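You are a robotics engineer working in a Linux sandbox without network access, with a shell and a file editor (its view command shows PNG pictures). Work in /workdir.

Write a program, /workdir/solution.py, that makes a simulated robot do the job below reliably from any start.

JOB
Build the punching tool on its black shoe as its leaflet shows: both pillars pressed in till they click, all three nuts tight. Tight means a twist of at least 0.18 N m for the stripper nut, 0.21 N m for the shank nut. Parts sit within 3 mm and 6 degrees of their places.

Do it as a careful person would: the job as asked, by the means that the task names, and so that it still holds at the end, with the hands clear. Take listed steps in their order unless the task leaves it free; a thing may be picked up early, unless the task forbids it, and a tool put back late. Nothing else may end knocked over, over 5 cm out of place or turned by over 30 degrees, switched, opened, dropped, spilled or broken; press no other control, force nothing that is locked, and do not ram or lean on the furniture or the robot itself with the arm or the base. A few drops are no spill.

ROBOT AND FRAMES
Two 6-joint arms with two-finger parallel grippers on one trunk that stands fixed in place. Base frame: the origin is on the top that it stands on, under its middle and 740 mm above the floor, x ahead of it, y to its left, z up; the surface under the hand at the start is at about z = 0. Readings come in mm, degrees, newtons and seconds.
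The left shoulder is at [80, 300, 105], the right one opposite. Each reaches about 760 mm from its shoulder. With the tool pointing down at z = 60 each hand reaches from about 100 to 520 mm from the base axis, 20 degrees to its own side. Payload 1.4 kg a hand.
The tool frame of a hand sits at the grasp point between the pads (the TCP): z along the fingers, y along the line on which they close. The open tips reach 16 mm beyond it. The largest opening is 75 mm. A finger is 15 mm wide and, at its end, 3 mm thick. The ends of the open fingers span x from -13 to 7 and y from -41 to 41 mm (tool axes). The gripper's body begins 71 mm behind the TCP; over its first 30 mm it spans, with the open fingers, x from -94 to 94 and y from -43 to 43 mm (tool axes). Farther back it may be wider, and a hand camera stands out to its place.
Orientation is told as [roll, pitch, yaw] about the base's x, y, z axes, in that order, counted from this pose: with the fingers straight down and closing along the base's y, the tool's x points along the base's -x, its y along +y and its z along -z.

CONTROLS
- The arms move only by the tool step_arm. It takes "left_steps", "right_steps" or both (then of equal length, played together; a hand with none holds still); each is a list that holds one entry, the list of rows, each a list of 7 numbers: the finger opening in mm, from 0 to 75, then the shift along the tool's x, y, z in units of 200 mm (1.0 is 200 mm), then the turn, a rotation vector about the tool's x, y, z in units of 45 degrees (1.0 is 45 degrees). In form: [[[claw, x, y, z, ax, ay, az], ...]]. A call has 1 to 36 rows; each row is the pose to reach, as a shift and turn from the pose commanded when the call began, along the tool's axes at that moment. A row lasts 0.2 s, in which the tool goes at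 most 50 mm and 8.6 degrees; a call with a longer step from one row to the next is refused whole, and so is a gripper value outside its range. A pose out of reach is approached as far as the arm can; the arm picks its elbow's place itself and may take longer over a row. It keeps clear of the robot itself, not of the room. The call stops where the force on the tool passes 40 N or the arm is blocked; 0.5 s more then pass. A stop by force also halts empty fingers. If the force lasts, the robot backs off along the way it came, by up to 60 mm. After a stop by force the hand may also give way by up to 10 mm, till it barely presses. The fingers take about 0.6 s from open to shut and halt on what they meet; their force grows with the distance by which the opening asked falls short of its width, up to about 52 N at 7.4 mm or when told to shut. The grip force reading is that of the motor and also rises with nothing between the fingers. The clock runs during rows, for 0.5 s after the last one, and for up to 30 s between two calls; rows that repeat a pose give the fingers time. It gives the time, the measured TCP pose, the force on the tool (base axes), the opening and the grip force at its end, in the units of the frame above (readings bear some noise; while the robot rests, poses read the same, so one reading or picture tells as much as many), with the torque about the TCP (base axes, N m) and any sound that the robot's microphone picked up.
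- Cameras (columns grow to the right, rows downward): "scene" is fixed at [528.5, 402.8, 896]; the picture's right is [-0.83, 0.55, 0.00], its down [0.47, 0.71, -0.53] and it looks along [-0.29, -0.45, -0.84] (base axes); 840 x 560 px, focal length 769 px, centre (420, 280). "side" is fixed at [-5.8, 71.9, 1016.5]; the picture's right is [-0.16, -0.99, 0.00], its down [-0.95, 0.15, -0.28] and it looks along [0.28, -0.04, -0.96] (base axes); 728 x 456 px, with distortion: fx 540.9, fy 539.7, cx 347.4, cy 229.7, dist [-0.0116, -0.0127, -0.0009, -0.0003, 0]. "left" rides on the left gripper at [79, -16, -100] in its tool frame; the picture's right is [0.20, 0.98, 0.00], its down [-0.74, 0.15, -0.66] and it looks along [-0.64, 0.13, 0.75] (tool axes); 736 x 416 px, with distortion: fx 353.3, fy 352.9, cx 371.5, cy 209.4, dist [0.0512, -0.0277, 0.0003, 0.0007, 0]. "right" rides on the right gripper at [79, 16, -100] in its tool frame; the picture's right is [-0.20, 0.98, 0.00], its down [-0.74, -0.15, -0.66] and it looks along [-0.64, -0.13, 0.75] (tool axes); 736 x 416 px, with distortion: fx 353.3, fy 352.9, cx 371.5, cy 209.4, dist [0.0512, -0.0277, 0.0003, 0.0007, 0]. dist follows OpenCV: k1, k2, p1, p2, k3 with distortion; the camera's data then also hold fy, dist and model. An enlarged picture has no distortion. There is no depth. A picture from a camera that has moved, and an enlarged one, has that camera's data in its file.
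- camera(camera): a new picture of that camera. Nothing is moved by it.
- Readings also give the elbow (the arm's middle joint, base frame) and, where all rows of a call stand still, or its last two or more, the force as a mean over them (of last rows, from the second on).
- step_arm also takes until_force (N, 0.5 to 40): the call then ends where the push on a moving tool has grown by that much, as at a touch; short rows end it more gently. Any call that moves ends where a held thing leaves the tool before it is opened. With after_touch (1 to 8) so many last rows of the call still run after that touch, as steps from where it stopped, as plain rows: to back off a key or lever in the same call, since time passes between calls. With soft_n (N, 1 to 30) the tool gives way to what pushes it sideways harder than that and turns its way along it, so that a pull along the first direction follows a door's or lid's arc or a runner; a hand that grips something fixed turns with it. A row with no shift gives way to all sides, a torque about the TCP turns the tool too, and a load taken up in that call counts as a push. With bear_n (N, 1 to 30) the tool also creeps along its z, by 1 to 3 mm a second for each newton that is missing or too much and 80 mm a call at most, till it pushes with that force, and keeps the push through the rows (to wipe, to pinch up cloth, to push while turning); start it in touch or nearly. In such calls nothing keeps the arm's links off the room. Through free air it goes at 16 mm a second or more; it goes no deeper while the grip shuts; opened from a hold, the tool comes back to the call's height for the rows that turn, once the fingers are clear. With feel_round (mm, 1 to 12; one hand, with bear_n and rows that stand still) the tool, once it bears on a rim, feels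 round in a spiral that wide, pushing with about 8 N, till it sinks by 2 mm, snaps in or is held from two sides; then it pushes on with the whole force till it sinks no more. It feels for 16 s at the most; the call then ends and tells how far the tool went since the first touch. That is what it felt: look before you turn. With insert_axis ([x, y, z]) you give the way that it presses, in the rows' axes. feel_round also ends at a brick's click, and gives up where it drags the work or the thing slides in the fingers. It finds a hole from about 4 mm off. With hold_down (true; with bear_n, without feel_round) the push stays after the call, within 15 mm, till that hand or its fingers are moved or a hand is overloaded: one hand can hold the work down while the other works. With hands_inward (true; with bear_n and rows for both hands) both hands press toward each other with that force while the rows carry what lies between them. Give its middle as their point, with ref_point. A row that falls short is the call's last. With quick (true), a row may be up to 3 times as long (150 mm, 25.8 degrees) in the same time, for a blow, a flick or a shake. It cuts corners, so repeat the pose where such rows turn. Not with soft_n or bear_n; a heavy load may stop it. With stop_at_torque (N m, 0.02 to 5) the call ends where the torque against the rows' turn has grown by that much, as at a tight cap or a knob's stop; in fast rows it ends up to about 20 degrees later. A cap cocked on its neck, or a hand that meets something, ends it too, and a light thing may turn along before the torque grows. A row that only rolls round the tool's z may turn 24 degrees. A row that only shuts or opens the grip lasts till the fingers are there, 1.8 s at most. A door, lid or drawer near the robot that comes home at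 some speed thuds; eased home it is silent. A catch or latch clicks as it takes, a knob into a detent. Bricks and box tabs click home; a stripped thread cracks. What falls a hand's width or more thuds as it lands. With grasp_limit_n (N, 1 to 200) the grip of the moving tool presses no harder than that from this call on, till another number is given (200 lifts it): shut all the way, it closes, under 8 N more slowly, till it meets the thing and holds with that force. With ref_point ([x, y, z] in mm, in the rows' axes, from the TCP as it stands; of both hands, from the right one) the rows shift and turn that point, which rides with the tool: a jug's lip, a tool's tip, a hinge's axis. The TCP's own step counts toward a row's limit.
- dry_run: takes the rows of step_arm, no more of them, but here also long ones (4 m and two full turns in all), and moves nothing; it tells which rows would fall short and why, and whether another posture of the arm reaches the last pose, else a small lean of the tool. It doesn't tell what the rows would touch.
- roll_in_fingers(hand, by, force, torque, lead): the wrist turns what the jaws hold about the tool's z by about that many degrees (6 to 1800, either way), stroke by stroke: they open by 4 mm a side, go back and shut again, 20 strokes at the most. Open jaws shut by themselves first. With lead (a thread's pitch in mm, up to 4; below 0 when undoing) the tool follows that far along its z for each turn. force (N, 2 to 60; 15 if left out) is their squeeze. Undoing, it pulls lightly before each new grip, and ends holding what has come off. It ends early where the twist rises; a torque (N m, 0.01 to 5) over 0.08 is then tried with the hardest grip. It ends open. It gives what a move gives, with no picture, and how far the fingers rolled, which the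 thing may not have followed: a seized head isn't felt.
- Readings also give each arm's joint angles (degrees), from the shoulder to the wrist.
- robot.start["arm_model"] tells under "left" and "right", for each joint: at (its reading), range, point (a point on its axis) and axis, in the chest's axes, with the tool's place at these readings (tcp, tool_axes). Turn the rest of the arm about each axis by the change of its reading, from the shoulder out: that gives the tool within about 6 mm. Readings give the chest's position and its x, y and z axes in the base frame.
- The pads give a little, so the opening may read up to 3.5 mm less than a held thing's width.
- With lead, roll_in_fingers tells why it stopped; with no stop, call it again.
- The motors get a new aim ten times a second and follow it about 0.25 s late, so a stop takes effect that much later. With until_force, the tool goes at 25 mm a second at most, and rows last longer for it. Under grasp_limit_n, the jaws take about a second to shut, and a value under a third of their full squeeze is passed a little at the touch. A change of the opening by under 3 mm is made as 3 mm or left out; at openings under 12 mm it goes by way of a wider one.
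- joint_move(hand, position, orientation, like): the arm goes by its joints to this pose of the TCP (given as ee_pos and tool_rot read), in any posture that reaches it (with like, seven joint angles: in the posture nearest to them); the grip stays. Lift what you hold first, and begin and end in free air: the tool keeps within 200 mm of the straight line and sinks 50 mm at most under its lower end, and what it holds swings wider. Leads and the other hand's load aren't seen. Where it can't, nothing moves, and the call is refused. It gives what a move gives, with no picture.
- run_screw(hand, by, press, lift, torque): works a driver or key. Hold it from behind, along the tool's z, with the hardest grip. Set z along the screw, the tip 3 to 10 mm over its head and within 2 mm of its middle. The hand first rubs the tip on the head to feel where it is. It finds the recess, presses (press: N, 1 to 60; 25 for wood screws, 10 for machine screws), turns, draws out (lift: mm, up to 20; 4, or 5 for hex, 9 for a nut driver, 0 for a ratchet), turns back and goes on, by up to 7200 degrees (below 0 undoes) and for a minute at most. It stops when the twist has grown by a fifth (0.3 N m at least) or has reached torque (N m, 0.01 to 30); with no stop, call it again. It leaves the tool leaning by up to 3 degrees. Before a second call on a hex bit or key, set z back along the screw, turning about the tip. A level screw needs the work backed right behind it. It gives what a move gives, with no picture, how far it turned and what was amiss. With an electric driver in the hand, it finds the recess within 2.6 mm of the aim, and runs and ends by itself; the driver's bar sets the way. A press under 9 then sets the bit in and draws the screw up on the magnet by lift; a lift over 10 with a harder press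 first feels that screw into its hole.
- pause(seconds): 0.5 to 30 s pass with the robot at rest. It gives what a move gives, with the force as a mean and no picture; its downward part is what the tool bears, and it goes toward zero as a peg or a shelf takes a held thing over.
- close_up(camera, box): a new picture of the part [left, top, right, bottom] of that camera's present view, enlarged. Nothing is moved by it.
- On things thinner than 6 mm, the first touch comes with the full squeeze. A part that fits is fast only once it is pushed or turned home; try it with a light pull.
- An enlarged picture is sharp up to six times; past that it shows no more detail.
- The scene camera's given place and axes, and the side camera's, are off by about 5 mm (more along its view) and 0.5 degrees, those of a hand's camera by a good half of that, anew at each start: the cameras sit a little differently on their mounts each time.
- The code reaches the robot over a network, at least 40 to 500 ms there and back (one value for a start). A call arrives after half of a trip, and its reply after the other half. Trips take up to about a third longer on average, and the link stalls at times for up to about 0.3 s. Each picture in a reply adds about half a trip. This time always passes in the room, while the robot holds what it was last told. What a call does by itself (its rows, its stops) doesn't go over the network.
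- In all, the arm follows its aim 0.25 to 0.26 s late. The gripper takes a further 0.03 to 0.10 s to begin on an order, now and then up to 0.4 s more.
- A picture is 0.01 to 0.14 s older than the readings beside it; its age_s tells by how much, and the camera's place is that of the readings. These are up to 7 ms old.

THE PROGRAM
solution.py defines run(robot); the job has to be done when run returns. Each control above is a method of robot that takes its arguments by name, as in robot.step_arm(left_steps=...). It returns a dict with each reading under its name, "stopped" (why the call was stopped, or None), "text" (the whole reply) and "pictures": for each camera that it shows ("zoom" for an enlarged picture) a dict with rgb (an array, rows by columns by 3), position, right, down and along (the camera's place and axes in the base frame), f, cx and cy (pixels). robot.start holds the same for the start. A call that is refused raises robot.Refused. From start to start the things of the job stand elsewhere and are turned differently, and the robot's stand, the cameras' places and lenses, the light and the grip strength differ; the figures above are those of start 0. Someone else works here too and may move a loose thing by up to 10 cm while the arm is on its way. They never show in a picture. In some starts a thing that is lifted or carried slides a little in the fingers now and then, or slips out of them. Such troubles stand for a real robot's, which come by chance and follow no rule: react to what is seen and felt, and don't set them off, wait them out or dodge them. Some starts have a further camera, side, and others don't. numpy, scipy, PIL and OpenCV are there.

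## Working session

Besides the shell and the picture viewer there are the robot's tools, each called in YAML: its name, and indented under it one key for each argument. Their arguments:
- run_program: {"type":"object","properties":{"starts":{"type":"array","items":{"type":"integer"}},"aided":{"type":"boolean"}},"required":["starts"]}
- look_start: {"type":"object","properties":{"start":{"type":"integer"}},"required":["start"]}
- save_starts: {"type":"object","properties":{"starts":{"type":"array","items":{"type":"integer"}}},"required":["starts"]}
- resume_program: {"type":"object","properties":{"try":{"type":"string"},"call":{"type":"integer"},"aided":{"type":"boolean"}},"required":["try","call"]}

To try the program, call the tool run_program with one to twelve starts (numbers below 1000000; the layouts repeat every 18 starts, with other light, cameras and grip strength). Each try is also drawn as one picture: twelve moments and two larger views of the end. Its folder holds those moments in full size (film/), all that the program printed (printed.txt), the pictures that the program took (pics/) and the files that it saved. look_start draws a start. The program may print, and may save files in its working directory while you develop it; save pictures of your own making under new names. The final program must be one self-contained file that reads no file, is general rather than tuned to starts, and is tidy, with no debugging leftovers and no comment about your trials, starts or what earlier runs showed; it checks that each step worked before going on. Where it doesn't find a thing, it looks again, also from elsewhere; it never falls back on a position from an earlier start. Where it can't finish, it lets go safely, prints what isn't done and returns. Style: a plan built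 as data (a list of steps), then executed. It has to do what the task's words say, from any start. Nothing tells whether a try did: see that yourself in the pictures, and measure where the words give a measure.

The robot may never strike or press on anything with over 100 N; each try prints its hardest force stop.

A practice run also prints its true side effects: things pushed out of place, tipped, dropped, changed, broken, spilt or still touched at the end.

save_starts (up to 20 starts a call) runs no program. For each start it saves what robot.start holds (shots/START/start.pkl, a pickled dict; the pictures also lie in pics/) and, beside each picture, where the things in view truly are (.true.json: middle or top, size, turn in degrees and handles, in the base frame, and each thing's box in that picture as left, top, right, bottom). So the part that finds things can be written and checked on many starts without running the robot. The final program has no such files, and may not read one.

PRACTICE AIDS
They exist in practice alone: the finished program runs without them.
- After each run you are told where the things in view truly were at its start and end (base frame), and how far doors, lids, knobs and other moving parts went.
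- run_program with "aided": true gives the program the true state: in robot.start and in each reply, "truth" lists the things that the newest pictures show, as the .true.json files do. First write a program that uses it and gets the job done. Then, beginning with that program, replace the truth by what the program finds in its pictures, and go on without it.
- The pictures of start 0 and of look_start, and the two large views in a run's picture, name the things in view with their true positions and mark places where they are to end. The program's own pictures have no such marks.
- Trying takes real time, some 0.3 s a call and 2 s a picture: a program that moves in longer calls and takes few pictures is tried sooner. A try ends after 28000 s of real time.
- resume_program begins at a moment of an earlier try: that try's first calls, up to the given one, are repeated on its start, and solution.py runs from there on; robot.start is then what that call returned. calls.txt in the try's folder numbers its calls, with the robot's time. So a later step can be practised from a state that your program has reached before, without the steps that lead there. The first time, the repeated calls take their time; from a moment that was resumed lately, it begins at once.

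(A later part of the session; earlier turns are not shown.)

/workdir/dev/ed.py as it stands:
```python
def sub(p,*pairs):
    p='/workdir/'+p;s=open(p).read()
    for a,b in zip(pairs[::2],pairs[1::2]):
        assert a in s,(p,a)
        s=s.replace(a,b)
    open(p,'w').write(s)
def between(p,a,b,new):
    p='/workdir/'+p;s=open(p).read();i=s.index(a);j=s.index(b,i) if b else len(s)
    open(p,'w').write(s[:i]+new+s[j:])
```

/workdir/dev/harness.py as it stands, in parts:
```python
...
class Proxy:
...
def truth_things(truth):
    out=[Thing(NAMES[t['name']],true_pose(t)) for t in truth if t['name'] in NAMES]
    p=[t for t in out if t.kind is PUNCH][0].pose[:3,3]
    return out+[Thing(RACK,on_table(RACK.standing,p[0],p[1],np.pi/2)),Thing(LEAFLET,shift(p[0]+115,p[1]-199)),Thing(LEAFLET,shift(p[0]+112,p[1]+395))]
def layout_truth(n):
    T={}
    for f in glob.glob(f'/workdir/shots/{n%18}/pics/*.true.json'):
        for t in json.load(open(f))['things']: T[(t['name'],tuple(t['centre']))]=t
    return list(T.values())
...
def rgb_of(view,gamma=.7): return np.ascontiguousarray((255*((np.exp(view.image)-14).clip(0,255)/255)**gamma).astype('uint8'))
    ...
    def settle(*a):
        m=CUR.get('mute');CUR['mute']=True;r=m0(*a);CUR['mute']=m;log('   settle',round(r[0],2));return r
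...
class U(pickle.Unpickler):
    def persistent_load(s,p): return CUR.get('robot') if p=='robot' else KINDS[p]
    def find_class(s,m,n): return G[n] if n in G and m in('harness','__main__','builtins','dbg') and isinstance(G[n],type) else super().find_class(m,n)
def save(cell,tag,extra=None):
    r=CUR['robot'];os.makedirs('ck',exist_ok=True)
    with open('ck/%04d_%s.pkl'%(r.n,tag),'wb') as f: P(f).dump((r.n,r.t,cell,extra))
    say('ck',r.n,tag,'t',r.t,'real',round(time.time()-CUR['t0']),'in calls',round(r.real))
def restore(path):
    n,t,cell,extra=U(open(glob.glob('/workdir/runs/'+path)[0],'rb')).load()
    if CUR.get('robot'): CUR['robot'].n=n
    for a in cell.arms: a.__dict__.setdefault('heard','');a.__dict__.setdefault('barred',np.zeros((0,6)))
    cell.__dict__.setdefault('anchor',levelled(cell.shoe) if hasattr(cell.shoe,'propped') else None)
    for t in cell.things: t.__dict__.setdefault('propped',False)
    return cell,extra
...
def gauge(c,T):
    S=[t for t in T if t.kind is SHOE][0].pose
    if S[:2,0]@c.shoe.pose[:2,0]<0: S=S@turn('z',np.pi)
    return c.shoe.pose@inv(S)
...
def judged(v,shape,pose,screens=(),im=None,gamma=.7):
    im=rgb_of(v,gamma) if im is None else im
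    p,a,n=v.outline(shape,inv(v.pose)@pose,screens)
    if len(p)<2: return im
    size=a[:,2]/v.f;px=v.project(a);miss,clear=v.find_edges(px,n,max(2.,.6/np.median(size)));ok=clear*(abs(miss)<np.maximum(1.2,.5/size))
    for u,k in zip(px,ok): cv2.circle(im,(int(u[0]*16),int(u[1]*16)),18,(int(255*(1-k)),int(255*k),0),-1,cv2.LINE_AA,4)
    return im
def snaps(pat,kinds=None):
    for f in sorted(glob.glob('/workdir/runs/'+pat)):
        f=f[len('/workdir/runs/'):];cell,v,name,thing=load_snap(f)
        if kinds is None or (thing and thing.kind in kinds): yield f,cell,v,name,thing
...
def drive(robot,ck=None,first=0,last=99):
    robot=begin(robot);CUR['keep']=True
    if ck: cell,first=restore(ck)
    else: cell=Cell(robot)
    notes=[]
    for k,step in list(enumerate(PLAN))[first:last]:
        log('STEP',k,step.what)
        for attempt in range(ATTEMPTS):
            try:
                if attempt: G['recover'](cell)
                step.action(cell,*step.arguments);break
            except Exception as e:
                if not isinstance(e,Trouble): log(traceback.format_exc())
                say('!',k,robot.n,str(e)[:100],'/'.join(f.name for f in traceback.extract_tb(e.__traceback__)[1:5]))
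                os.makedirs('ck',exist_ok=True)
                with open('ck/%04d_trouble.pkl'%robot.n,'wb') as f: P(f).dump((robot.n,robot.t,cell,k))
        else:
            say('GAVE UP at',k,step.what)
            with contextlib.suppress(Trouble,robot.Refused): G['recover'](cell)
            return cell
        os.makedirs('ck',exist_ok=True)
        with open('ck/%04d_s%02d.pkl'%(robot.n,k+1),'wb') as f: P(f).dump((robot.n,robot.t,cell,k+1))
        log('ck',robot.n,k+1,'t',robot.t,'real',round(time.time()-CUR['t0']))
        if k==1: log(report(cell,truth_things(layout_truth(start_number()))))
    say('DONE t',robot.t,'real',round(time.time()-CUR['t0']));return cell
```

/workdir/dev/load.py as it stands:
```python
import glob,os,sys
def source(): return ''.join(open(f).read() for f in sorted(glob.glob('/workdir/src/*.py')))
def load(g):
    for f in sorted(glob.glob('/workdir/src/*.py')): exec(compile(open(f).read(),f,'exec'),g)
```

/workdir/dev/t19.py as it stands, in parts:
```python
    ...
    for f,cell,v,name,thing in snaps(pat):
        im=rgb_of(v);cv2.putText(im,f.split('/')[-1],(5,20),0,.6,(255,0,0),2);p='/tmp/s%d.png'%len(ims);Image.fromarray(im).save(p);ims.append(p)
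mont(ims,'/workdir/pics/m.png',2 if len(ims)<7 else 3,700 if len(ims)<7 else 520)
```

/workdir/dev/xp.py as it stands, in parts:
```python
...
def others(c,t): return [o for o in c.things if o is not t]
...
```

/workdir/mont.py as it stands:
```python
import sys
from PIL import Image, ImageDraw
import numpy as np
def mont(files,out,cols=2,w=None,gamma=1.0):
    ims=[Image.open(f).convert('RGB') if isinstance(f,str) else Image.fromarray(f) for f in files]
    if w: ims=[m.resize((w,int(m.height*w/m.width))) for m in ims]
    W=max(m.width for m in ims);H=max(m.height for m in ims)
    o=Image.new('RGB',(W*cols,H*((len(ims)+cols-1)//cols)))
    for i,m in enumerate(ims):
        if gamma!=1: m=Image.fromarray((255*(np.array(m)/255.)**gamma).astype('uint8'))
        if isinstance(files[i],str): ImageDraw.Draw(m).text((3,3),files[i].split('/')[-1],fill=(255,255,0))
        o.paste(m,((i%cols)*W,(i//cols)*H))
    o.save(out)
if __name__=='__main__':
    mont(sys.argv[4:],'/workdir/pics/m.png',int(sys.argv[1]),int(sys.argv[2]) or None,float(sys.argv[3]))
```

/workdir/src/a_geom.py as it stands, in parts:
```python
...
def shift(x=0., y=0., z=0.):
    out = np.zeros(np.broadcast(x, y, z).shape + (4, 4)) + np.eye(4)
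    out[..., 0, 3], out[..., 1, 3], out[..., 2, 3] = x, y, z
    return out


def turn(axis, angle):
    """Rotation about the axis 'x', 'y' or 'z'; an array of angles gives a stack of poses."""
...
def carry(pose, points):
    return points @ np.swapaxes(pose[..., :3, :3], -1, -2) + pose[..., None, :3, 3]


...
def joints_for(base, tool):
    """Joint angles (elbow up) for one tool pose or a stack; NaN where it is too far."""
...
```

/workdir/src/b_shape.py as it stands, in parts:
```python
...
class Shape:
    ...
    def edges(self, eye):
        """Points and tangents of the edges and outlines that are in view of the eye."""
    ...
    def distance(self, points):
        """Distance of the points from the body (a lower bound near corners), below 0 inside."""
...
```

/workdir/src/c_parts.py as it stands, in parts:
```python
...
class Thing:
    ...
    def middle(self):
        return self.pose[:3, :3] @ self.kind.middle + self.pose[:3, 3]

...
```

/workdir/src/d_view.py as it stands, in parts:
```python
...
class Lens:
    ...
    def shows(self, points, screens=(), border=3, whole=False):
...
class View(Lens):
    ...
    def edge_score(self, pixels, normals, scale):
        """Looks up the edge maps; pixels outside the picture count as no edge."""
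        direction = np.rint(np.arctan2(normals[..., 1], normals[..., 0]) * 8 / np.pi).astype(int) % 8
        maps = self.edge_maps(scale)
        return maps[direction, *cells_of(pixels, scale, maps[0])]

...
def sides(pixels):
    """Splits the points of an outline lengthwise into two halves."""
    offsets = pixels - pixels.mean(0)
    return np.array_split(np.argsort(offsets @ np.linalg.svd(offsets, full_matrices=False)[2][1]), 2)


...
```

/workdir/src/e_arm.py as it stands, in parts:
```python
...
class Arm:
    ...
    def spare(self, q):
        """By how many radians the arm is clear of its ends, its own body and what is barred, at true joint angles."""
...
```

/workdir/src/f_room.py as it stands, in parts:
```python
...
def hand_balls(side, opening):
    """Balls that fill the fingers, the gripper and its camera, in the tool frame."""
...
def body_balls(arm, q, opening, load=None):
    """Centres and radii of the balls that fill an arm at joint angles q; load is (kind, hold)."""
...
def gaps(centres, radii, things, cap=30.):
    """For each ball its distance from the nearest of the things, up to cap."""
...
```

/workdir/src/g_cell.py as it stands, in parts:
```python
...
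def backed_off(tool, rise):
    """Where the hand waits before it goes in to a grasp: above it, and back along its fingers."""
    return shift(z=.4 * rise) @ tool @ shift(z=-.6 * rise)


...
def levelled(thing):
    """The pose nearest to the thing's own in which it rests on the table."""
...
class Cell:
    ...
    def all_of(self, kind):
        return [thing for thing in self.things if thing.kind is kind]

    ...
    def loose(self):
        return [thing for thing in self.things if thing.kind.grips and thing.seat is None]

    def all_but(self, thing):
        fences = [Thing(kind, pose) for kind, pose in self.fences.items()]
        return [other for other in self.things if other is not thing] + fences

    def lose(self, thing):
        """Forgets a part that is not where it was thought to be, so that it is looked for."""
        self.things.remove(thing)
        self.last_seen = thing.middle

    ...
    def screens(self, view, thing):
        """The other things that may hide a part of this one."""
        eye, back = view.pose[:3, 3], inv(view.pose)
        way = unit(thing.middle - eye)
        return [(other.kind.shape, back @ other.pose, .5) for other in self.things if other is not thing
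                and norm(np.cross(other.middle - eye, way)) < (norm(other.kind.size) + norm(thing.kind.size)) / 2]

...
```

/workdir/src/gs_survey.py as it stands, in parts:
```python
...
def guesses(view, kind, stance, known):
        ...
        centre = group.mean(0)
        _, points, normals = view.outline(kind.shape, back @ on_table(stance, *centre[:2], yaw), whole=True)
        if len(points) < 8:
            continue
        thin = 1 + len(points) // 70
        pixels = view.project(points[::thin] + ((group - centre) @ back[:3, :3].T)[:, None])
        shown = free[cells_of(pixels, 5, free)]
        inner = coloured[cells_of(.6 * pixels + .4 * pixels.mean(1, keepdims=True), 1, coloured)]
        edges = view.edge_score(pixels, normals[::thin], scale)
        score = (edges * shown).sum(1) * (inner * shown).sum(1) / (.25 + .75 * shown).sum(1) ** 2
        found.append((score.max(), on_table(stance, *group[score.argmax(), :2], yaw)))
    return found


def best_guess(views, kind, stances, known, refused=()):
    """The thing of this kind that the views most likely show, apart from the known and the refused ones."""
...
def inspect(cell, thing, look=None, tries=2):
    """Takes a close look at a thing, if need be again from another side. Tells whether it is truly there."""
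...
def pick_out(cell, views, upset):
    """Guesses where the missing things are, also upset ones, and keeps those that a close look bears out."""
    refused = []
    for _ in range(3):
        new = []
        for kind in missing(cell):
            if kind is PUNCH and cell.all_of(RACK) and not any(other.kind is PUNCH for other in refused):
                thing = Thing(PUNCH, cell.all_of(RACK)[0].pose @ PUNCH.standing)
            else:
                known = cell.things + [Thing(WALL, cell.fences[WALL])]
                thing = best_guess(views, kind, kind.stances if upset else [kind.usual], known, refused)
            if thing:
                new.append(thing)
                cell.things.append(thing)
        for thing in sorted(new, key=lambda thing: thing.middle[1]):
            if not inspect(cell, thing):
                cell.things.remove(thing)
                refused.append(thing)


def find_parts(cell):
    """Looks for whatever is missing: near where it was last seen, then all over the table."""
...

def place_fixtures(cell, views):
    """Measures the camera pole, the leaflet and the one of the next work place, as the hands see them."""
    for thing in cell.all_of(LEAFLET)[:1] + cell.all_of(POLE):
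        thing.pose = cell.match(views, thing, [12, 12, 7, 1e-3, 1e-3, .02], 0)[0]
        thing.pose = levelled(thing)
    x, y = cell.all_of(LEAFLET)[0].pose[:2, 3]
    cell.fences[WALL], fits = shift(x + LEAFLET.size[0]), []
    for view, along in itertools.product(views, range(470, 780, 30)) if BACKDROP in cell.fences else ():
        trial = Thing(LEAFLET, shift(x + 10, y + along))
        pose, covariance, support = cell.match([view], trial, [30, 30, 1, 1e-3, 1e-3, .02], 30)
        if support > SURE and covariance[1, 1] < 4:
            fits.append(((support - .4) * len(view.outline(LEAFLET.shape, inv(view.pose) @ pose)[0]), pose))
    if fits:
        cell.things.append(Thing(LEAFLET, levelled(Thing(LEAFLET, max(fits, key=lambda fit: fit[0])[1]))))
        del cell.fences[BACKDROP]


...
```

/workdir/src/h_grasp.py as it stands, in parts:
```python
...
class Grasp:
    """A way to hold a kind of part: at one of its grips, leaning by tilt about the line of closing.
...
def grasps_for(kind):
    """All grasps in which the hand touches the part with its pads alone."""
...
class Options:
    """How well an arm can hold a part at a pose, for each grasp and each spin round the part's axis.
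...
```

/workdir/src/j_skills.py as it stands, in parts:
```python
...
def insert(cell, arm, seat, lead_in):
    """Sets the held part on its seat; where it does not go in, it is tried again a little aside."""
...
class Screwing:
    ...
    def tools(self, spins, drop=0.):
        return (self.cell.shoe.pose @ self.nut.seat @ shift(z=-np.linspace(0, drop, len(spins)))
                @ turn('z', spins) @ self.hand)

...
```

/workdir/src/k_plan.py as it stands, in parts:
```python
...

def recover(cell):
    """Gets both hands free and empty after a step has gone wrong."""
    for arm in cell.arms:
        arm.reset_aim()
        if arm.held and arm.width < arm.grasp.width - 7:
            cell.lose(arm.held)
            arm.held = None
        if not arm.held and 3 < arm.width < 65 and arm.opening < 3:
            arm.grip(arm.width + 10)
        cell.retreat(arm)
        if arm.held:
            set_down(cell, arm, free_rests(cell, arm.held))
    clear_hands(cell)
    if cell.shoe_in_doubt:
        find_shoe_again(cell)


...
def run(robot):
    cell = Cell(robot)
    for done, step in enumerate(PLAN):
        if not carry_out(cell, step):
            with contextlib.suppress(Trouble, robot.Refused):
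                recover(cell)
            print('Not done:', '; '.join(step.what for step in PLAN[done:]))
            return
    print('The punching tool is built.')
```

```bash
cd /workdir; cat > /tmp/e.py <<'E'
from ed import *
between('src/gs_survey.py','        edges = view.edge_score(pixels, normals[::thin], scale)\n','        found.append((score.max()','''        edges, weight = view.edge_score(pixels, normals[::thin], scale) * shown, .25 + .75 * shown
        tint = (inner * shown).sum(1) / weight.sum(1)
        if kind.grips:
            one, other = (edges[:, side].sum(1).clip(0) / weight[:, side].sum(1) for side in sides(pixels[0]))
            score = np.sqrt(one * other * tint)
        else:
            score = tint * edges.sum(1) / weight.sum(1)
''')
sub('src/gs_survey.py','''    refused = []
    for _ in range(3):''','''    refused = []
    for _ in range(4):''','''def place_fixtures(''','''def check_parts(cell):
    """Makes sure that all loose parts are where they are thought to be."""
    for thing in sorted(cell.loose(), key=lambda thing: thing.middle[1]):
        if not inspect(cell, thing):
            cell.lose(thing)
    find_parts(cell)


def place_fixtures(''')
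sub('src/k_plan.py','''                recover(cell)
            step.action(cell, *step.arguments)
            return True
        except (Trouble, cell.robot.Refused) as trouble:
''','''                recover(cell)
            if attempt == 2:
                check_parts(cell)
            step.action(cell, *step.arguments)
            return True
        except Exception as trouble:  # whatever it was, the hands must be freed before the program ends
''','''            with contextlib.suppress(Trouble, robot.Refused):
                recover(cell)''','''            with contextlib.suppress(Exception):
                recover(cell)''')
sub('src/gs_survey.py','''        if not inspect(cell, thing):
            cell.lose(thing)
    find_parts(cell)
''','''        if not inspect(cell, thing):
            cell.lose(thing)
    if cell.last_seen is not None:
        find_parts(cell)
''')
sub('dev/harness.py',"                if attempt: G['recover'](cell)\n","                if attempt: G['recover'](cell)\n                if attempt==2: G['check_parts'](cell)\n")
E
cd dev; PYTHONPATH=. python /tmp/e.py; cd ..; cat > /tmp/t.py <<'E'
import sys;sys.path.insert(0,'/workdir/dev')
from harness import *
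for f,cell,v,name,thing in snaps('039_start57/snaps/0[12]*look_at*',[PILLAR]): print(round(cell.settle(v,thing,16)[0],2),end=' ')
V=[v for f,cell,v,name,thing in snaps('039_start57/snaps/00[67]*scan*')];c,_=restore('039_start57/ck/*s02.pkl')
print(best_guess(V,PILLAR,[PILLAR.lying],[t for t in c.things if t.kind is not PILLAR or t.middle[1]>-100]+[Thing(WALL,c.fences[WALL])]).middle)
E
OMP_NUM_THREADS=1 python /tmp/t.py
```

```text
0.44 0.36 0.87 0.3 0.39 0.23 0.22 0.4 0.37 0.34 0.46 0.41 [372.6  192.46  10.92]
```

run_program:
  starts: [58,59,60,61,62,63]

```text
start 58: the program ran to its end; ended at 765 s after 520 calls; force stops 0; side effects: none; picture: runs/040_start58/film.png
truly, at the start (base frame, mm): die shoe middle [324.0, -172.0, 28.0], turned -89.0 degrees; die spring middle [473.0, 90.0, 22.0], turned -54.0 degrees; die spring middle [215.0, -190.0, 22.0], turned -120.0 degrees; round die middle [341.0, 153.0, 11.0], turned 73.0 degrees; stripper bar middle [270.0, -318.0, 5.0], turned 172.0 degrees; punch plate middle [176.0, -421.0, 13.0], turned -69.0 degrees; round punch middle [400.0, 45.0, 37.0], turned -90.0 degrees; guide pillar middle [431.0, -28.0, 11.0], turned -144.0 degrees; stripper nut middle [417.0, -160.0, 7.0], turned -113.0 degrees; guide pillar middle [249.0, 60.0, 11.0], turned -86.0 degrees; stripper nut middle [425.0, -227.0, 7.0], turned 93.0 degrees; shank nut middle [378.0, -431.0, 15.0], turned 151.0 degrees; hexagon stone middle [386.0, 278.0, 9.0], turned -76.0 degrees; round stone middle [384.0, 222.0, 10.0], turned -90.0 degrees; small round stone middle [332.0, 250.0, 9.0], turned -90.0 degrees; square stone middle [280.0, 280.0, 9.0], turned -70.0 degrees
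truly, at the end (base frame, mm): die shoe middle [324.0, -172.0, 28.0], turned -89.0 degrees; die spring middle [276.0, 169.0, 22.0], turned -98.0 degrees; die spring middle [215.0, -190.0, 22.0], turned -120.0 degrees; round die middle [324.0, -172.0, 21.0], turned -180.0 degrees; stripper bar middle [323.0, -172.0, 39.0], turned -89.0 degrees; punch plate middle [176.0, -421.0, 13.0], turned -69.0 degrees; round punch middle [275.0, 65.0, 6.0], turned 136.0 degrees; guide pillar middle [431.0, -28.0, 11.0], turned -144.0 degrees; stripper nut middle [354.0, -172.0, 51.0], turned -62.0 degrees; guide pillar middle [323.0, -117.0, 55.0], turned 151.0 degrees; stripper nut middle [294.0, -173.0, 51.0], turned 89.0 degrees; shank nut middle [378.0, -431.0, 15.0], turned 151.0 degrees; square stone middle [280.0, 280.0, 9.0], turned -70.0 degrees; hexagon stone middle [278.0, 220.0, 9.0], turned -50.0 degrees; small round stone middle [332.0, 250.0, 9.0], turned -90.0 degrees; hexagon stone middle [386.0, 278.0, 9.0], turned -76.0 degrees
! 6 296 the stripper nut has slipped out of the fingers mount/attempt/insert/travel
! 10 486 there is no way to bring the pillar to its seat mount/next_leg/next_leg/first_leg
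! 10 490 there is no way to bring the pillar to its seat mount/next_leg/next_leg/first_leg
! 10 512 there is no way to bring the pillar to its seat mount/next_leg/next_leg/first_leg
! 10 516 there is no way to bring the pillar to its seat mount/next_leg/next_leg/first_leg
! 10 518 there is no way to bring the pillar to its seat mount/next_leg/next_leg/first_leg
GAVE UP at 10 stand the second pillar in its bore

start 59: the program ran to its end; ended at 997 s after 704 calls; force stops 0; side effects: none; picture: runs/040_start59/film.png
truly, at the start (base frame, mm): die shoe middle [282.0, 30.0, 28.0], turned 175.0 degrees; die spring middle [206.0, 138.0, 22.0], turned 8.0 degrees; die spring middle [199.0, 229.0, 22.0], turned 56.0 degrees; round die middle [469.0, -41.0, 11.0], turned 43.0 degrees; stripper bar middle [453.0, -257.0, 5.0], turned 179.0 degrees; punch plate middle [339.0, -158.0, 13.0], turned -38.0 degrees; round punch middle [400.0, 245.0, 37.0], turned -90.0 degrees; guide pillar middle [325.0, 192.0, 11.0], turned -105.0 degrees; stripper nut middle [399.0, -4.0, 7.0], turned -80.0 degrees; guide pillar middle [427.0, 48.0, 11.0], turned 177.0 degrees; stripper nut middle [460.0, 16.0, 7.0], turned 5.0 degrees; shank nut middle [91.0, -140.0, 15.0], turned -3.0 degrees; round stone middle [384.0, 422.0, 10.0], turned -90.0 degrees; small round stone middle [332.0, 450.0, 9.0], turned -90.0 degrees; hexagon stone middle [278.0, 420.0, 9.0], turned -50.0 degrees; hexagon stone middle [386.0, 478.0, 9.0], turned -76.0 degrees
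truly, at the end (base frame, mm): die shoe middle [282.0, 30.0, 28.0], turned 175.0 degrees; die spring middle [336.0, 26.0, 46.0], turned -147.0 degrees; die spring middle [227.0, 35.0, 46.0], turned 66.0 degrees; round die middle [281.0, 30.0, 21.0], turned 69.0 degrees; stripper bar middle [281.0, 29.0, 39.0], turned 175.0 degrees; punch plate middle [282.0, 30.0, 81.0], turned -6.0 degrees; round punch middle [282.0, 30.0, 72.0], turned -129.0 degrees; guide pillar middle [227.0, 35.0, 55.0], turned -178.0 degrees; stripper nut middle [279.0, 0.0, 51.0], turned -93.0 degrees; guide pillar middle [337.0, 25.0, 55.0], turned -62.0 degrees; stripper nut middle [284.0, 60.0, 51.0], turned 6.0 degrees; shank nut middle [282.0, 30.0, 107.0], turned -91.0 degrees; hexagon stone middle [278.0, 420.0, 9.0], turned -50.0 degrees; small round stone middle [332.0, 450.0, 9.0], turned -90.0 degrees; round stone middle [384.0, 422.0, 10.0], turned -90.0 degrees; hexagon stone middle [386.0, 478.0, 9.0], turned -76.0 degrees
DONE t 997.0 real 1614

start 60: the program ran to its end; ended at 1017 s after 658 calls; force stops 0; side effects: none; picture: runs/040_start60/film.png
truly, at the start (base frame, mm): die shoe middle [273.0, -194.0, 28.0], turned -89.0 degrees; die spring middle [307.0, 8.0, 22.0], turned -6.0 degrees; die spring middle [118.0, -154.0, 22.0], turned -71.0 degrees; round die middle [204.0, -64.0, 11.0], turned -74.0 degrees; stripper bar middle [402.0, -411.0, 5.0], turned -124.0 degrees; punch plate middle [179.0, -359.0, 13.0], turned -85.0 degrees; round punch middle [350.0, 45.0, 37.0], turned -90.0 degrees; guide pillar middle [404.0, -130.0, 11.0], turned -18.0 degrees; stripper nut middle [309.0, -392.0, 7.0], turned 7.0 degrees; guide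 pillar middle [396.0, 93.0, 11.0], turned 87.0 degrees; stripper nut middle [251.0, -58.0, 7.0], turned 171.0 degrees; shank nut middle [249.0, -425.0, 15.0], turned 25.0 degrees; hexagon stone middle [336.0, 278.0, 9.0], turned -76.0 degrees; round stone middle [334.0, 222.0, 10.0], turned -90.0 degrees; small round stone middle [282.0, 250.0, 9.0], turned -90.0 degrees; square stone middle [230.0, 280.0, 9.0], turned -70.0 degrees
truly, at the end (base frame, mm): die shoe middle [272.0, -194.0, 28.0], turned -89.0 degrees; die spring middle [274.0, -249.0, 46.0], turned 69.0 degrees; die spring middle [272.0, -138.0, 46.0], turned 23.0 degrees; round die middle [272.0, -194.0, 21.0], turned -57.0 degrees; stripper bar middle [272.0, -194.0, 39.0], turned -89.0 degrees; punch plate middle [272.0, -194.0, 81.0], turned -89.0 degrees; round punch middle [273.0, -194.0, 72.0], turned -138.0 degrees; guide pillar middle [273.0, -249.0, 55.0], turned -88.0 degrees; stripper nut middle [302.0, -193.0, 51.0], turned 47.0 degrees; guide pillar middle [272.0, -139.0, 55.0], turned -176.0 degrees; stripper nut middle [242.0, -194.0, 51.0], turned 135.0 degrees; shank nut middle [272.0, -194.0, 107.0], turned 141.0 degrees; square stone middle [230.0, 280.0, 9.0], turned -70.0 degrees; small round stone middle [282.0, 250.0, 9.0], turned -90.0 degrees; hexagon stone middle [228.0, 220.0, 9.0], turned -50.0 degrees; hexagon stone middle [336.0, 278.0, 9.0], turned -76.0 degrees
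DONE t 1016.4 real 1553

start 61: the program ran to its end; ended at 1102 s after 599 calls; force stops 0; side effects: none; picture: runs/040_start61/film.png
truly, at the start (base frame, mm): die shoe middle [179.0, 35.0, 28.0], turned -5.0 degrees; die spring middle [332.0, 62.0, 22.0], turned -141.0 degrees; die spring middle [277.0, 264.0, 22.0], turned -126.0 degrees; round die middle [293.0, -22.0, 11.0], turned -81.0 degrees; stripper bar middle [323.0, -381.0, 5.0], turned 121.0 degrees; punch plate middle [309.0, -208.0, 13.0], turned 100.0 degrees; round punch middle [400.0, 145.0, 37.0], turned -90.0 degrees; guide pillar middle [436.0, 153.0, 11.0], turned -92.0 degrees; stripper nut middle [417.0, -103.0, 7.0], turned -108.0 degrees; guide pillar middle [336.0, 249.0, 11.0], turned 8.0 degrees; stripper nut middle [135.0, -197.0, 7.0], turned -138.0 degrees; shank nut middle [89.0, -134.0, 15.0], turned 129.0 degrees; round stone middle [384.0, 322.0, 10.0], turned -90.0 degrees; hexagon stone middle [386.0, 378.0, 9.0], turned -76.0 degrees; small round stone middle [332.0, 350.0, 9.0], turned -90.0 degrees; hexagon stone middle [278.0, 320.0, 9.0], turned -50.0 degrees
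truly, at the end (base frame, mm): die shoe middle [179.0, 35.0, 28.0], turned -5.0 degrees; die spring middle [332.0, 62.0, 22.0], turned -141.0 degrees; die spring middle [219.0, 258.0, 22.0], turned -128.0 degrees; round die middle [179.0, 36.0, 21.0], turned 155.0 degrees; stripper bar middle [179.0, 35.0, 39.0], turned 175.0 degrees; punch plate middle [309.0, -208.0, 13.0], turned 100.0 degrees; round punch middle [347.0, -64.0, 6.0], turned 180.0 degrees; guide pillar middle [436.0, 153.0, 11.0], turned -92.0 degrees; stripper nut middle [177.0, 6.0, 51.0], turned -116.0 degrees; guide pillar middle [234.0, 31.0, 55.0], turned -52.0 degrees; stripper nut middle [182.0, 65.0, 51.0], turned -152.0 degrees; shank nut middle [89.0, -134.0, 15.0], turned 129.0 degrees; hexagon stone middle [278.0, 320.0, 9.0], turned -50.0 degrees; square stone middle [280.0, 380.0, 9.0], turned -70.0 degrees; small round stone middle [332.0, 350.0, 9.0], turned -90.0 degrees; round stone middle [384.0, 322.0, 10.0], turned -90.0 degrees
! 10 525 there is no way to bring the pillar to its seat mount/next_leg/next_leg/first_leg
! 10 529 there is no way to bring the pillar to its seat mount/next_leg/next_leg/first_leg
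! 10 591 there is no way to bring the pillar to its seat mount/next_leg/next_leg/first_leg
! 10 595 there is no way to bring the pillar to its seat mount/next_leg/next_leg/first_leg
! 10 597 there is no way to bring the pillar to its seat mount/next_leg/next_leg/first_leg
GAVE UP at 10 stand the second pillar in its bore

start 62: the program ran to its end; ended at 1200 s after 700 calls; force stops 0; side effects: none; picture: runs/040_start62/film.png
truly, at the start (base frame, mm): die shoe middle [179.0, -61.0, 28.0], turned 167.0 degrees; die spring middle [93.0, 140.0, 22.0], turned 170.0 degrees; die spring middle [347.0, 89.0, 22.0], turned 7.0 degrees; round die middle [385.0, 13.0, 11.0], turned 112.0 degrees; stripper bar middle [308.0, -41.0, 5.0], turned 179.0 degrees; punch plate middle [268.0, -247.0, 13.0], turned -49.0 degrees; round punch middle [400.0, 145.0, 37.0], turned -90.0 degrees; guide pillar middle [388.0, -51.0, 11.0], turned -138.0 degrees; stripper nut middle [149.0, -333.0, 7.0], turned 104.0 degrees; guide pillar middle [278.0, 136.0, 11.0], turned 92.0 degrees; stripper nut middle [461.0, -247.0, 7.0], turned 16.0 degrees; shank nut middle [492.0, -318.0, 15.0], turned 19.0 degrees; round stone middle [384.0, 322.0, 10.0], turned -90.0 degrees; hexagon stone middle [386.0, 378.0, 9.0], turned -76.0 degrees; small round stone middle [332.0, 350.0, 9.0], turned -90.0 degrees; hexagon stone middle [278.0, 320.0, 9.0], turned -50.0 degrees
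truly, at the end (base frame, mm): die shoe middle [179.0, -61.0, 28.0], turned 167.0 degrees; die spring middle [125.0, -48.0, 46.0], turned -117.0 degrees; die spring middle [232.0, -74.0, 46.0], turned -156.0 degrees; round die middle [179.0, -61.0, 21.0], turned -36.0 degrees; stripper bar middle [179.0, -60.0, 39.0], turned 167.0 degrees; punch plate middle [179.0, -61.0, 81.0], turned 166.0 degrees; round punch middle [179.0, -61.0, 72.0], turned -151.0 degrees; guide pillar middle [125.0, -48.0, 55.0], turned 76.0 degrees; stripper nut middle [172.0, -90.0, 51.0], turned 67.0 degrees; guide pillar middle [232.0, -74.0, 55.0], turned 55.0 degrees; stripper nut middle [186.0, -32.0, 51.0], turned 56.0 degrees; shank nut middle [179.0, -61.0, 107.0], turned -97.0 degrees; hexagon stone middle [278.0, 320.0, 9.0], turned -50.0 degrees; small round stone middle [332.0, 350.0, 9.0], turned -90.0 degrees; round stone middle [384.0, 322.0, 10.0], turned -90.0 degrees; hexagon stone middle [386.0, 378.0, 9.0], turned -76.0 degrees
! 8 377 the pillar has slipped out of the fingers mount/take/draw_off/slide
DONE t 1200.2 real 1639

start 63: the program ran to its end; ended at 270 s after 209 calls; force stops 0; side effects: none; picture: runs/040_start63/film.png
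truly, at the start (base frame, mm): die shoe middle [200.0, -8.0, 28.0], turned 87.0 degrees; die spring middle [347.0, -41.0, 22.0], turned 172.0 degrees; die spring middle [437.0, 158.0, 22.0], turned 15.0 degrees; round die middle [449.0, 264.0, 11.0], turned 133.0 degrees; stripper bar middle [338.0, -186.0, 5.0], turned 154.0 degrees; punch plate middle [190.0, -195.0, 13.0], turned 20.0 degrees; round punch middle [350.0, 145.0, 37.0], turned -90.0 degrees; guide pillar middle [169.0, 151.0, 11.0], turned -138.0 degrees; stripper nut middle [290.0, -77.0, 7.0], turned -13.0 degrees; guide pillar middle [358.0, 260.0, 11.0], turned 34.0 degrees; stripper nut middle [220.0, -284.0, 7.0], turned 62.0 degrees; shank nut middle [262.0, -439.0, 15.0], turned -95.0 degrees; round stone middle [334.0, 322.0, 10.0], turned -90.0 degrees; hexagon stone middle [336.0, 378.0, 9.0], turned -76.0 degrees; small round stone middle [282.0, 350.0, 9.0], turned -90.0 degrees; hexagon stone middle [228.0, 320.0, 9.0], turned -50.0 degrees
truly, at the end (base frame, mm): die shoe middle [200.0, -8.0, 28.0], turned 87.0 degrees; die spring middle [347.0, -41.0, 22.0], turned 172.0 degrees; die spring middle [437.0, 158.0, 22.0], turned 15.0 degrees; round die middle [449.0, 264.0, 11.0], turned 133.0 degrees; stripper bar middle [338.0, -186.0, 5.0], turned 154.0 degrees; punch plate middle [190.0, -195.0, 13.0], turned 20.0 degrees; round punch middle [350.0, 145.0, 37.0], turned -90.0 degrees; guide pillar middle [169.0, 151.0, 11.0], turned -138.0 degrees; stripper nut middle [290.0, -77.0, 7.0], turned -13.0 degrees; guide pillar middle [256.0, 147.0, 11.0], turned -136.0 degrees; stripper nut middle [220.0, -284.0, 7.0], turned 62.0 degrees; shank nut middle [262.0, -439.0,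 15.0], turned -95.0 degrees; square stone middle [230.0, 380.0, 9.0], turned -70.0 degrees; hexagon stone middle [228.0, 320.0, 9.0], turned -50.0 degrees; small round stone middle [282.0, 350.0, 9.0], turned -90.0 degrees; round stone middle [334.0, 322.0, 10.0], turned -90.0 degrees
! 2 160 there is no way to bring the die to its seat mount/next_leg/next_leg/first_leg
! 2 164 there is no way to bring the die to its seat mount/next_leg/next_leg/first_leg
! 2 201 there is no way to bring the die to its seat mount/next_leg/next_leg/first_leg
! 2 205 there is no way to bring the die to its seat mount/next_leg/next_leg/first_leg
! 2 207 there is no way to bring the die to its seat mount/next_leg/next_leg/first_leg
GAVE UP at 2 set the die into the shoe
```

```bash
cd /workdir; cat > dev/t32.py <<'E'
# why a part has no grasp: best margins per constraint
from harness import *
def why(c,thing):
    pose=levelled(thing);kind=thing.kind;grasps=grasps_for(kind);others=c.all_but(thing)
    print(kind.name,thing.middle.round(),'propped',thing.propped,'fences',{k.name[:8]:v[:2,3].round() for k,v in c.fences.items()},[ (l.pose[:2,3].round(),round(np.degrees(np.arctan2(l.pose[1,0],l.pose[0,0])),1)) for l in c.all_of(LEAFLET)])
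    for arm in c.arms:
        o=Options(arm,grasps,pose,others,APPROACH,False);tools=o.tools.reshape(-1,4,4);w=np.repeat([g.width for g in grasps],o.tools.shape[1]);tl=np.repeat([g.tilt/DEG for g in grasps],o.tools.shape[1])
        q=joints_for(arm.base,np.array([tools,backed_off(tools,APPROACH)]));sp=arm.spare(q).min(0);ok=(sp>2*DEG)&(tools[:,2,2]<-.1);R=[]
        for i in np.flatnonzero(ok):
            ce,r=body_balls(arm,q[:,i],w[i]+8);G_=np.array([gaps(ce,r,[t]).min(0) for t in others]);fl=(ce[...,2]-r).min(0)
            m=np.minimum(G_-np.where(r<6,.3,2),99);k=np.unravel_index(m.argmin(),m.shape)
            R.append((min(m.min(),fl.min()-.2),others[k[0]].kind.name[:10] if m.min()<fl.min()-.2 else 'floor',r[k[1]],tl[i],tools[i,2,1].round(2),round(sp[i]/DEG)))
        R.sort(key=lambda r:-r[0]);print(' ',arm.name,'errors',(arm.errors[:6]/DEG).round(1),'finite',np.isfinite(o.cost).sum(),'reach',ok.sum(),['%.1f %s r%.0f t%.0f y%.2f s%d'%r for r in R[:4]])
if __name__=='__main__':
  for pat,name in zip(sys.argv[1::2],sys.argv[2::2]):
    c,_=restore(pat)
    for t in c.loose():
        if name in t.kind.name: why(c,t)
E
cd dev; OMP_NUM_THREADS=1 python t32.py '040_start58/ck/0486*' pillar '040_start61/ck/0525*' pillar '040_start63/ck/0160*' die; cd ..; python mont.py 3 620 1 runs/040_start58/film/11* runs/040_start61/film/11* runs/040_start63/film/11*
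```

```text
pillar [429. -24.  11.] propped False fences {'end of t': array([   0., -581.]), 'wall beh': array([687.,   0.])} [(array([ 494., -213.]), np.float64(9.1)), (array([511., 440.]), np.float64(-0.0))]
  left errors [ 0.7  0.1 -0.5  1.7  1.2 -0.8] finite 0 reach 70 ['-2.8 rack r6 t-98 y0.26 s26', '-3.3 rack r6 t112 y-0.26 s22', '-3.5 rack r1 t-105 y0.26 s25', '-3.7 rack r1 t105 y-0.26 s23']
  right errors [-0.5  0.1 -0.5  0.7 -1.9  0.2] finite 0 reach 96 ['-2.3 floor r25 t82 y0.26 s19', '-2.6 rack r1 t90 y0.00 s7', '-4.3 pillar r25 t75 y0.26 s25', '-4.5 rack r6 t90 y-0.26 s12']
pillar [ 506. -124.   11.] propped False fences {'end of t': array([   0., -532.]), 'wall beh': array([696.,   0.])} [(array([503.,  43.]), np.float64(-0.9)), (array([521., 547.]), np.float64(0.0))]
  left errors [-0.3  0.3 -0.   0.5 -2.7 -1.2] finite 0 reach 5 ['-12.5 leaflet r1 t-135 y0.26 s16', '-12.8 leaflet r1 t-135 y0.26 s19', '-13.0 leaflet r1 t-128 y0.26 s12', '-13.0 leaflet r1 t-135 y0.26 s13']
  right errors [ 0.6 -0.1 -0.5 -1.6  1.  -2.8] finite 0 reach 140 ['-11.7 leaflet r1 t90 y-0.26 s24', '-11.7 leaflet r1 t68 y-0.26 s32', '-11.7 leaflet r1 t-68 y0.26 s22', '-11.8 leaflet r1 t-105 y0.26 s2']
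die [445. 271.  11.] propped False fences {'end of t': array([   0., -591.]), 'row in w': array([434.,   0.]), 'wall beh': array([658.,   0.])} [(array([465., -54.]), np.float64(-0.8))]
  left errors [ 0.   0.1 -0.2  0.4 -1.4  1.5] finite 0 reach 213 ['-6.1 row in whi r1 t-52 y0.00 s32', '-6.5 row in whi r1 t-45 y0.00 s40', '-6.9 row in whi r1 t-38 y0.00 s49', '-7.2 row in whi r1 t-30 y0.00 s45']
  right errors [-0.3  0.3 -0.4  2.2 -2.5 -0.5] finite 0 reach 27 ['-21.4 floor r1 t-60 y0.00 s10', '-21.4 floor r1 t-60 y0.00 s14', '-25.4 row in whi r18 t-60 y0.00 s4', '-30.2 rack r25 t-60 y0.00 s17']
```

View /workdir/pics/m.png

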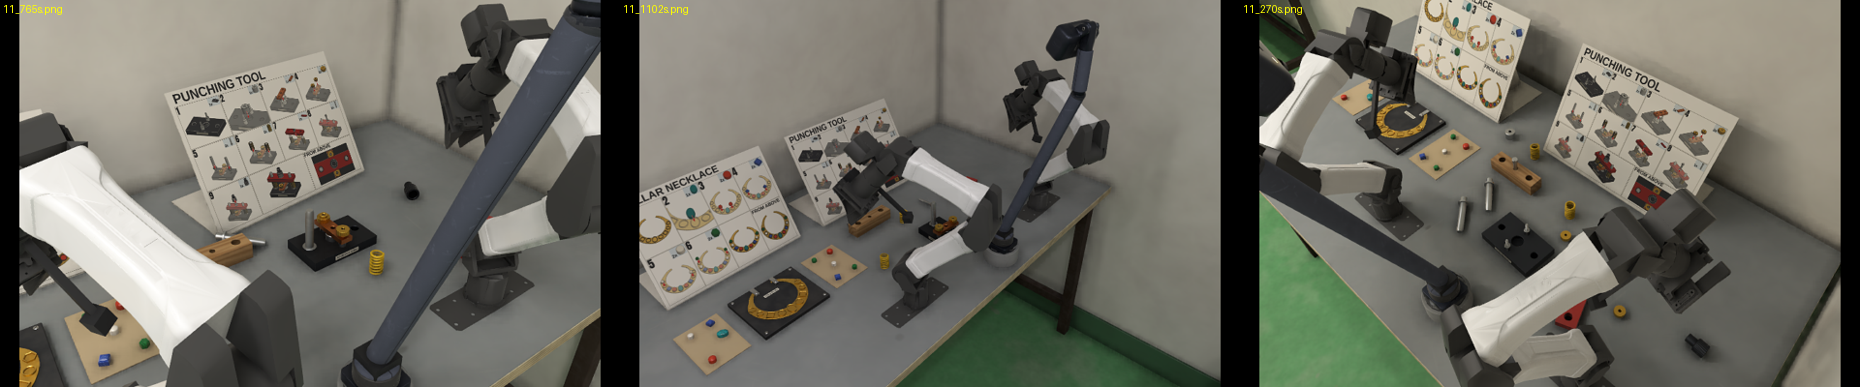

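```bash
cd /workdir; cat > /tmp/t.py <<'E'
import sys;sys.path.insert(0,'/workdir/dev')
from harness import *
ims=[]
def add(im,t):
    cv2.putText(im,t,(5,30),0,1,(255,0,0),2);p='/tmp/s%d.png'%len(ims);Image.fromarray(im).save(p);ims.append(p)
c,_=restore('040_start61/ck/*s02.pkl');T=truth_things(layout_truth(61));Gg=gauge(c,T)
P=max([Thing(PILLAR,Gg@t.pose) for t in T if t.kind is PILLAR],key=lambda t:t.middle[0])
for f,cell,v,name,thing in snaps('040_start61/snaps/0[01]*look_at*',[PILLAR]):
    s,pose,pr=cell.settle(v,thing,16);print(f[-16:],round(s,2),Thing(PILLAR,pose).middle)
    if Thing(PILLAR,pose).middle[0]>470: add(judged(v,PILLAR.shape,pose,cell.screens(v,thing)),'%.2f'%s)
for f,cell,v,name,thing in snaps('040_start61/snaps/00*scan*'):
    if v.shows(carry(inv(v.pose),P.middle[None]),border=0)[0]: add(rgb_of(v),f[-13:-9])
for f,cell,v,name,thing in snaps('040_start63/snaps/00*scan*'):
    if name=='left' and v.shows(carry(inv(v.pose),np.array([[480,340,30.]])),border=0)[0]:
        add(judged(v,LEAFLET.shape,shift(475,545)),'63 '+f[-13:-9])
mont(ims,'/workdir/pics/m.png',3,600)
E
OMP_NUM_THREADS=1 python /tmp/t.py
```

```text
0138_look_at.pkl 0.79 [338.11 253.19  10.69]
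0144_look_at.pkl 0.28 [336.73 259.96  10.92]
0147_look_at.pkl 0.36 [341.07 262.14  10.96]
0150_look_at.pkl 0.36 [329.2  285.    10.95]
0153_look_at.pkl 0.43 [322.06 267.81  10.91]
0156_look_at.pkl 0.16 [354.89 262.77  10.91]
0159_look_at.pkl 0.3 [356.38 260.04  10.92]
0162_look_at.pkl 0.31 [385.06 102.81  23.83]
0165_look_at.pkl 0.23 [384.14 102.33  10.95]
```

View /workdir/pics/m.png

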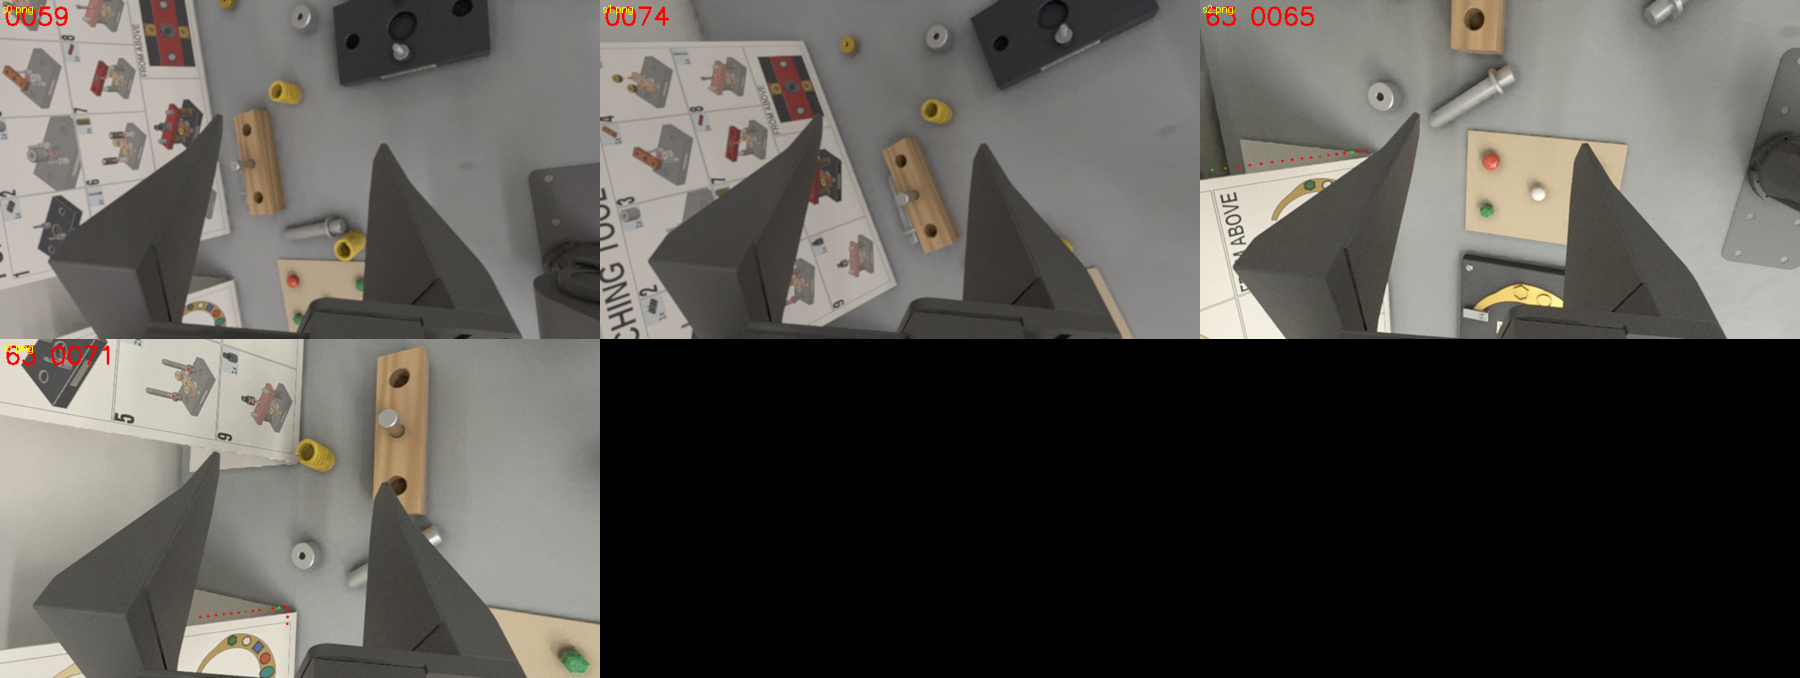

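```bash
cd /workdir/dev; cat > t33.py <<'E'
from harness import *
c,_=restore('040_start58/ck/*s02.pkl')
for a in c.arms: a.errors=ERROR_USUAL
def margin(thing,others,heights,spins,extra):
    kind=thing.kind;pose=levelled(thing);best=(-99,)
    G_=[Grasp(kind,h,16,7,t*DEG) for h in heights for t in np.arange(-135,136,7.5)]
    G_=[g for g in G_ if (kind.shape.distance(carry(g.hand,hand_balls('left',18)[:,:3]))>hand_balls('left',18)[:,3]).all()]
    sp=np.array([s+k for s in (0,180) for k in spins])*DEG
    tools=(pose@turn('z',sp)@np.array([g.hand for g in G_])[:,None]).reshape(-1,4,4);info=[(round(g.hand[2,3]),g.tilt/DEG,s/DEG) for g in G_ for s in sp]
    for arm in c.arms:
        q=joints_for(arm.base,np.array([tools,backed_off(tools,APPROACH)]));ok=(arm.spare(q).min(0)>4*DEG)&(tools[:,2,2]<-.1)
        if not ok.any(): continue
        ce,r=body_balls(arm,q[:,ok],16+extra);m=(gaps(ce,r,others)-np.where(r<6,.3,2)).min((0,2));m[(ce[...,2]-r).min((0,2))<.2]=-99
        if m.max()>best[0]: best=(m.max(),arm.name[0],*info[np.flatnonzero(ok)[m.argmax()]])
    return best
for n in range(18):
    T=truth_things(layout_truth(n))
    for t in T:
        if t.kind is PILLAR:
            others=[o for o in T if o.kind in (RACK,LEAFLET,SHOE)]+c.all_of(FOOT)+c.all_of(POLE)
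            a=margin(t,others,(48,62,78),(0,-15,15),8)
            if a[0]<7:
                f=lambda b:'%.1f %s h%d t%d s%d'%b if len(b)>1 else 'none'
                print(n,t.middle.round(),f(a),'| grips',f(margin(t,others,(6,28,38,48,62,78,88),(0,-15,15),8)),'| +spins',f(margin(t,others,(6,28,38,48,62,78,88),(0,-15,15,-25,25),8)),'| narrow',f(margin(t,others,(6,28,38,48,62,78,88),(0,-15,15,-25,25),5)),flush=True)
E
OMP_NUM_THREADS=1 python t33.py
```

```text
0 [443. 104.  11.] 2.8 r h67 t52 s180 | grips 3.5 l h87 t-97 s0 | +spins 3.5 l h87 t-97 s0 | narrow 5.0 l h87 t-97 s0
3 [360. 185.  11.] 5.8 l h81 t67 s180 | grips 17.3 l h5 t97 s195 | +spins 17.5 l h8 t90 s205 | narrow 18.1 l h8 t90 s205
4 [431. -28.  11.] 2.3 l h80 t-75 s0 | grips 13.6 l h8 t90 s195 | +spins 13.6 l h8 t90 s195 | narrow 14.4 l h8 t90 s195
7 [436. 153.  11.] -3.2 l h44 t-119 s0 | grips -1.3 l h4 t105 s180 | +spins -1.3 l h4 t105 s180 | narrow -0.7 l h4 t105 s180
```

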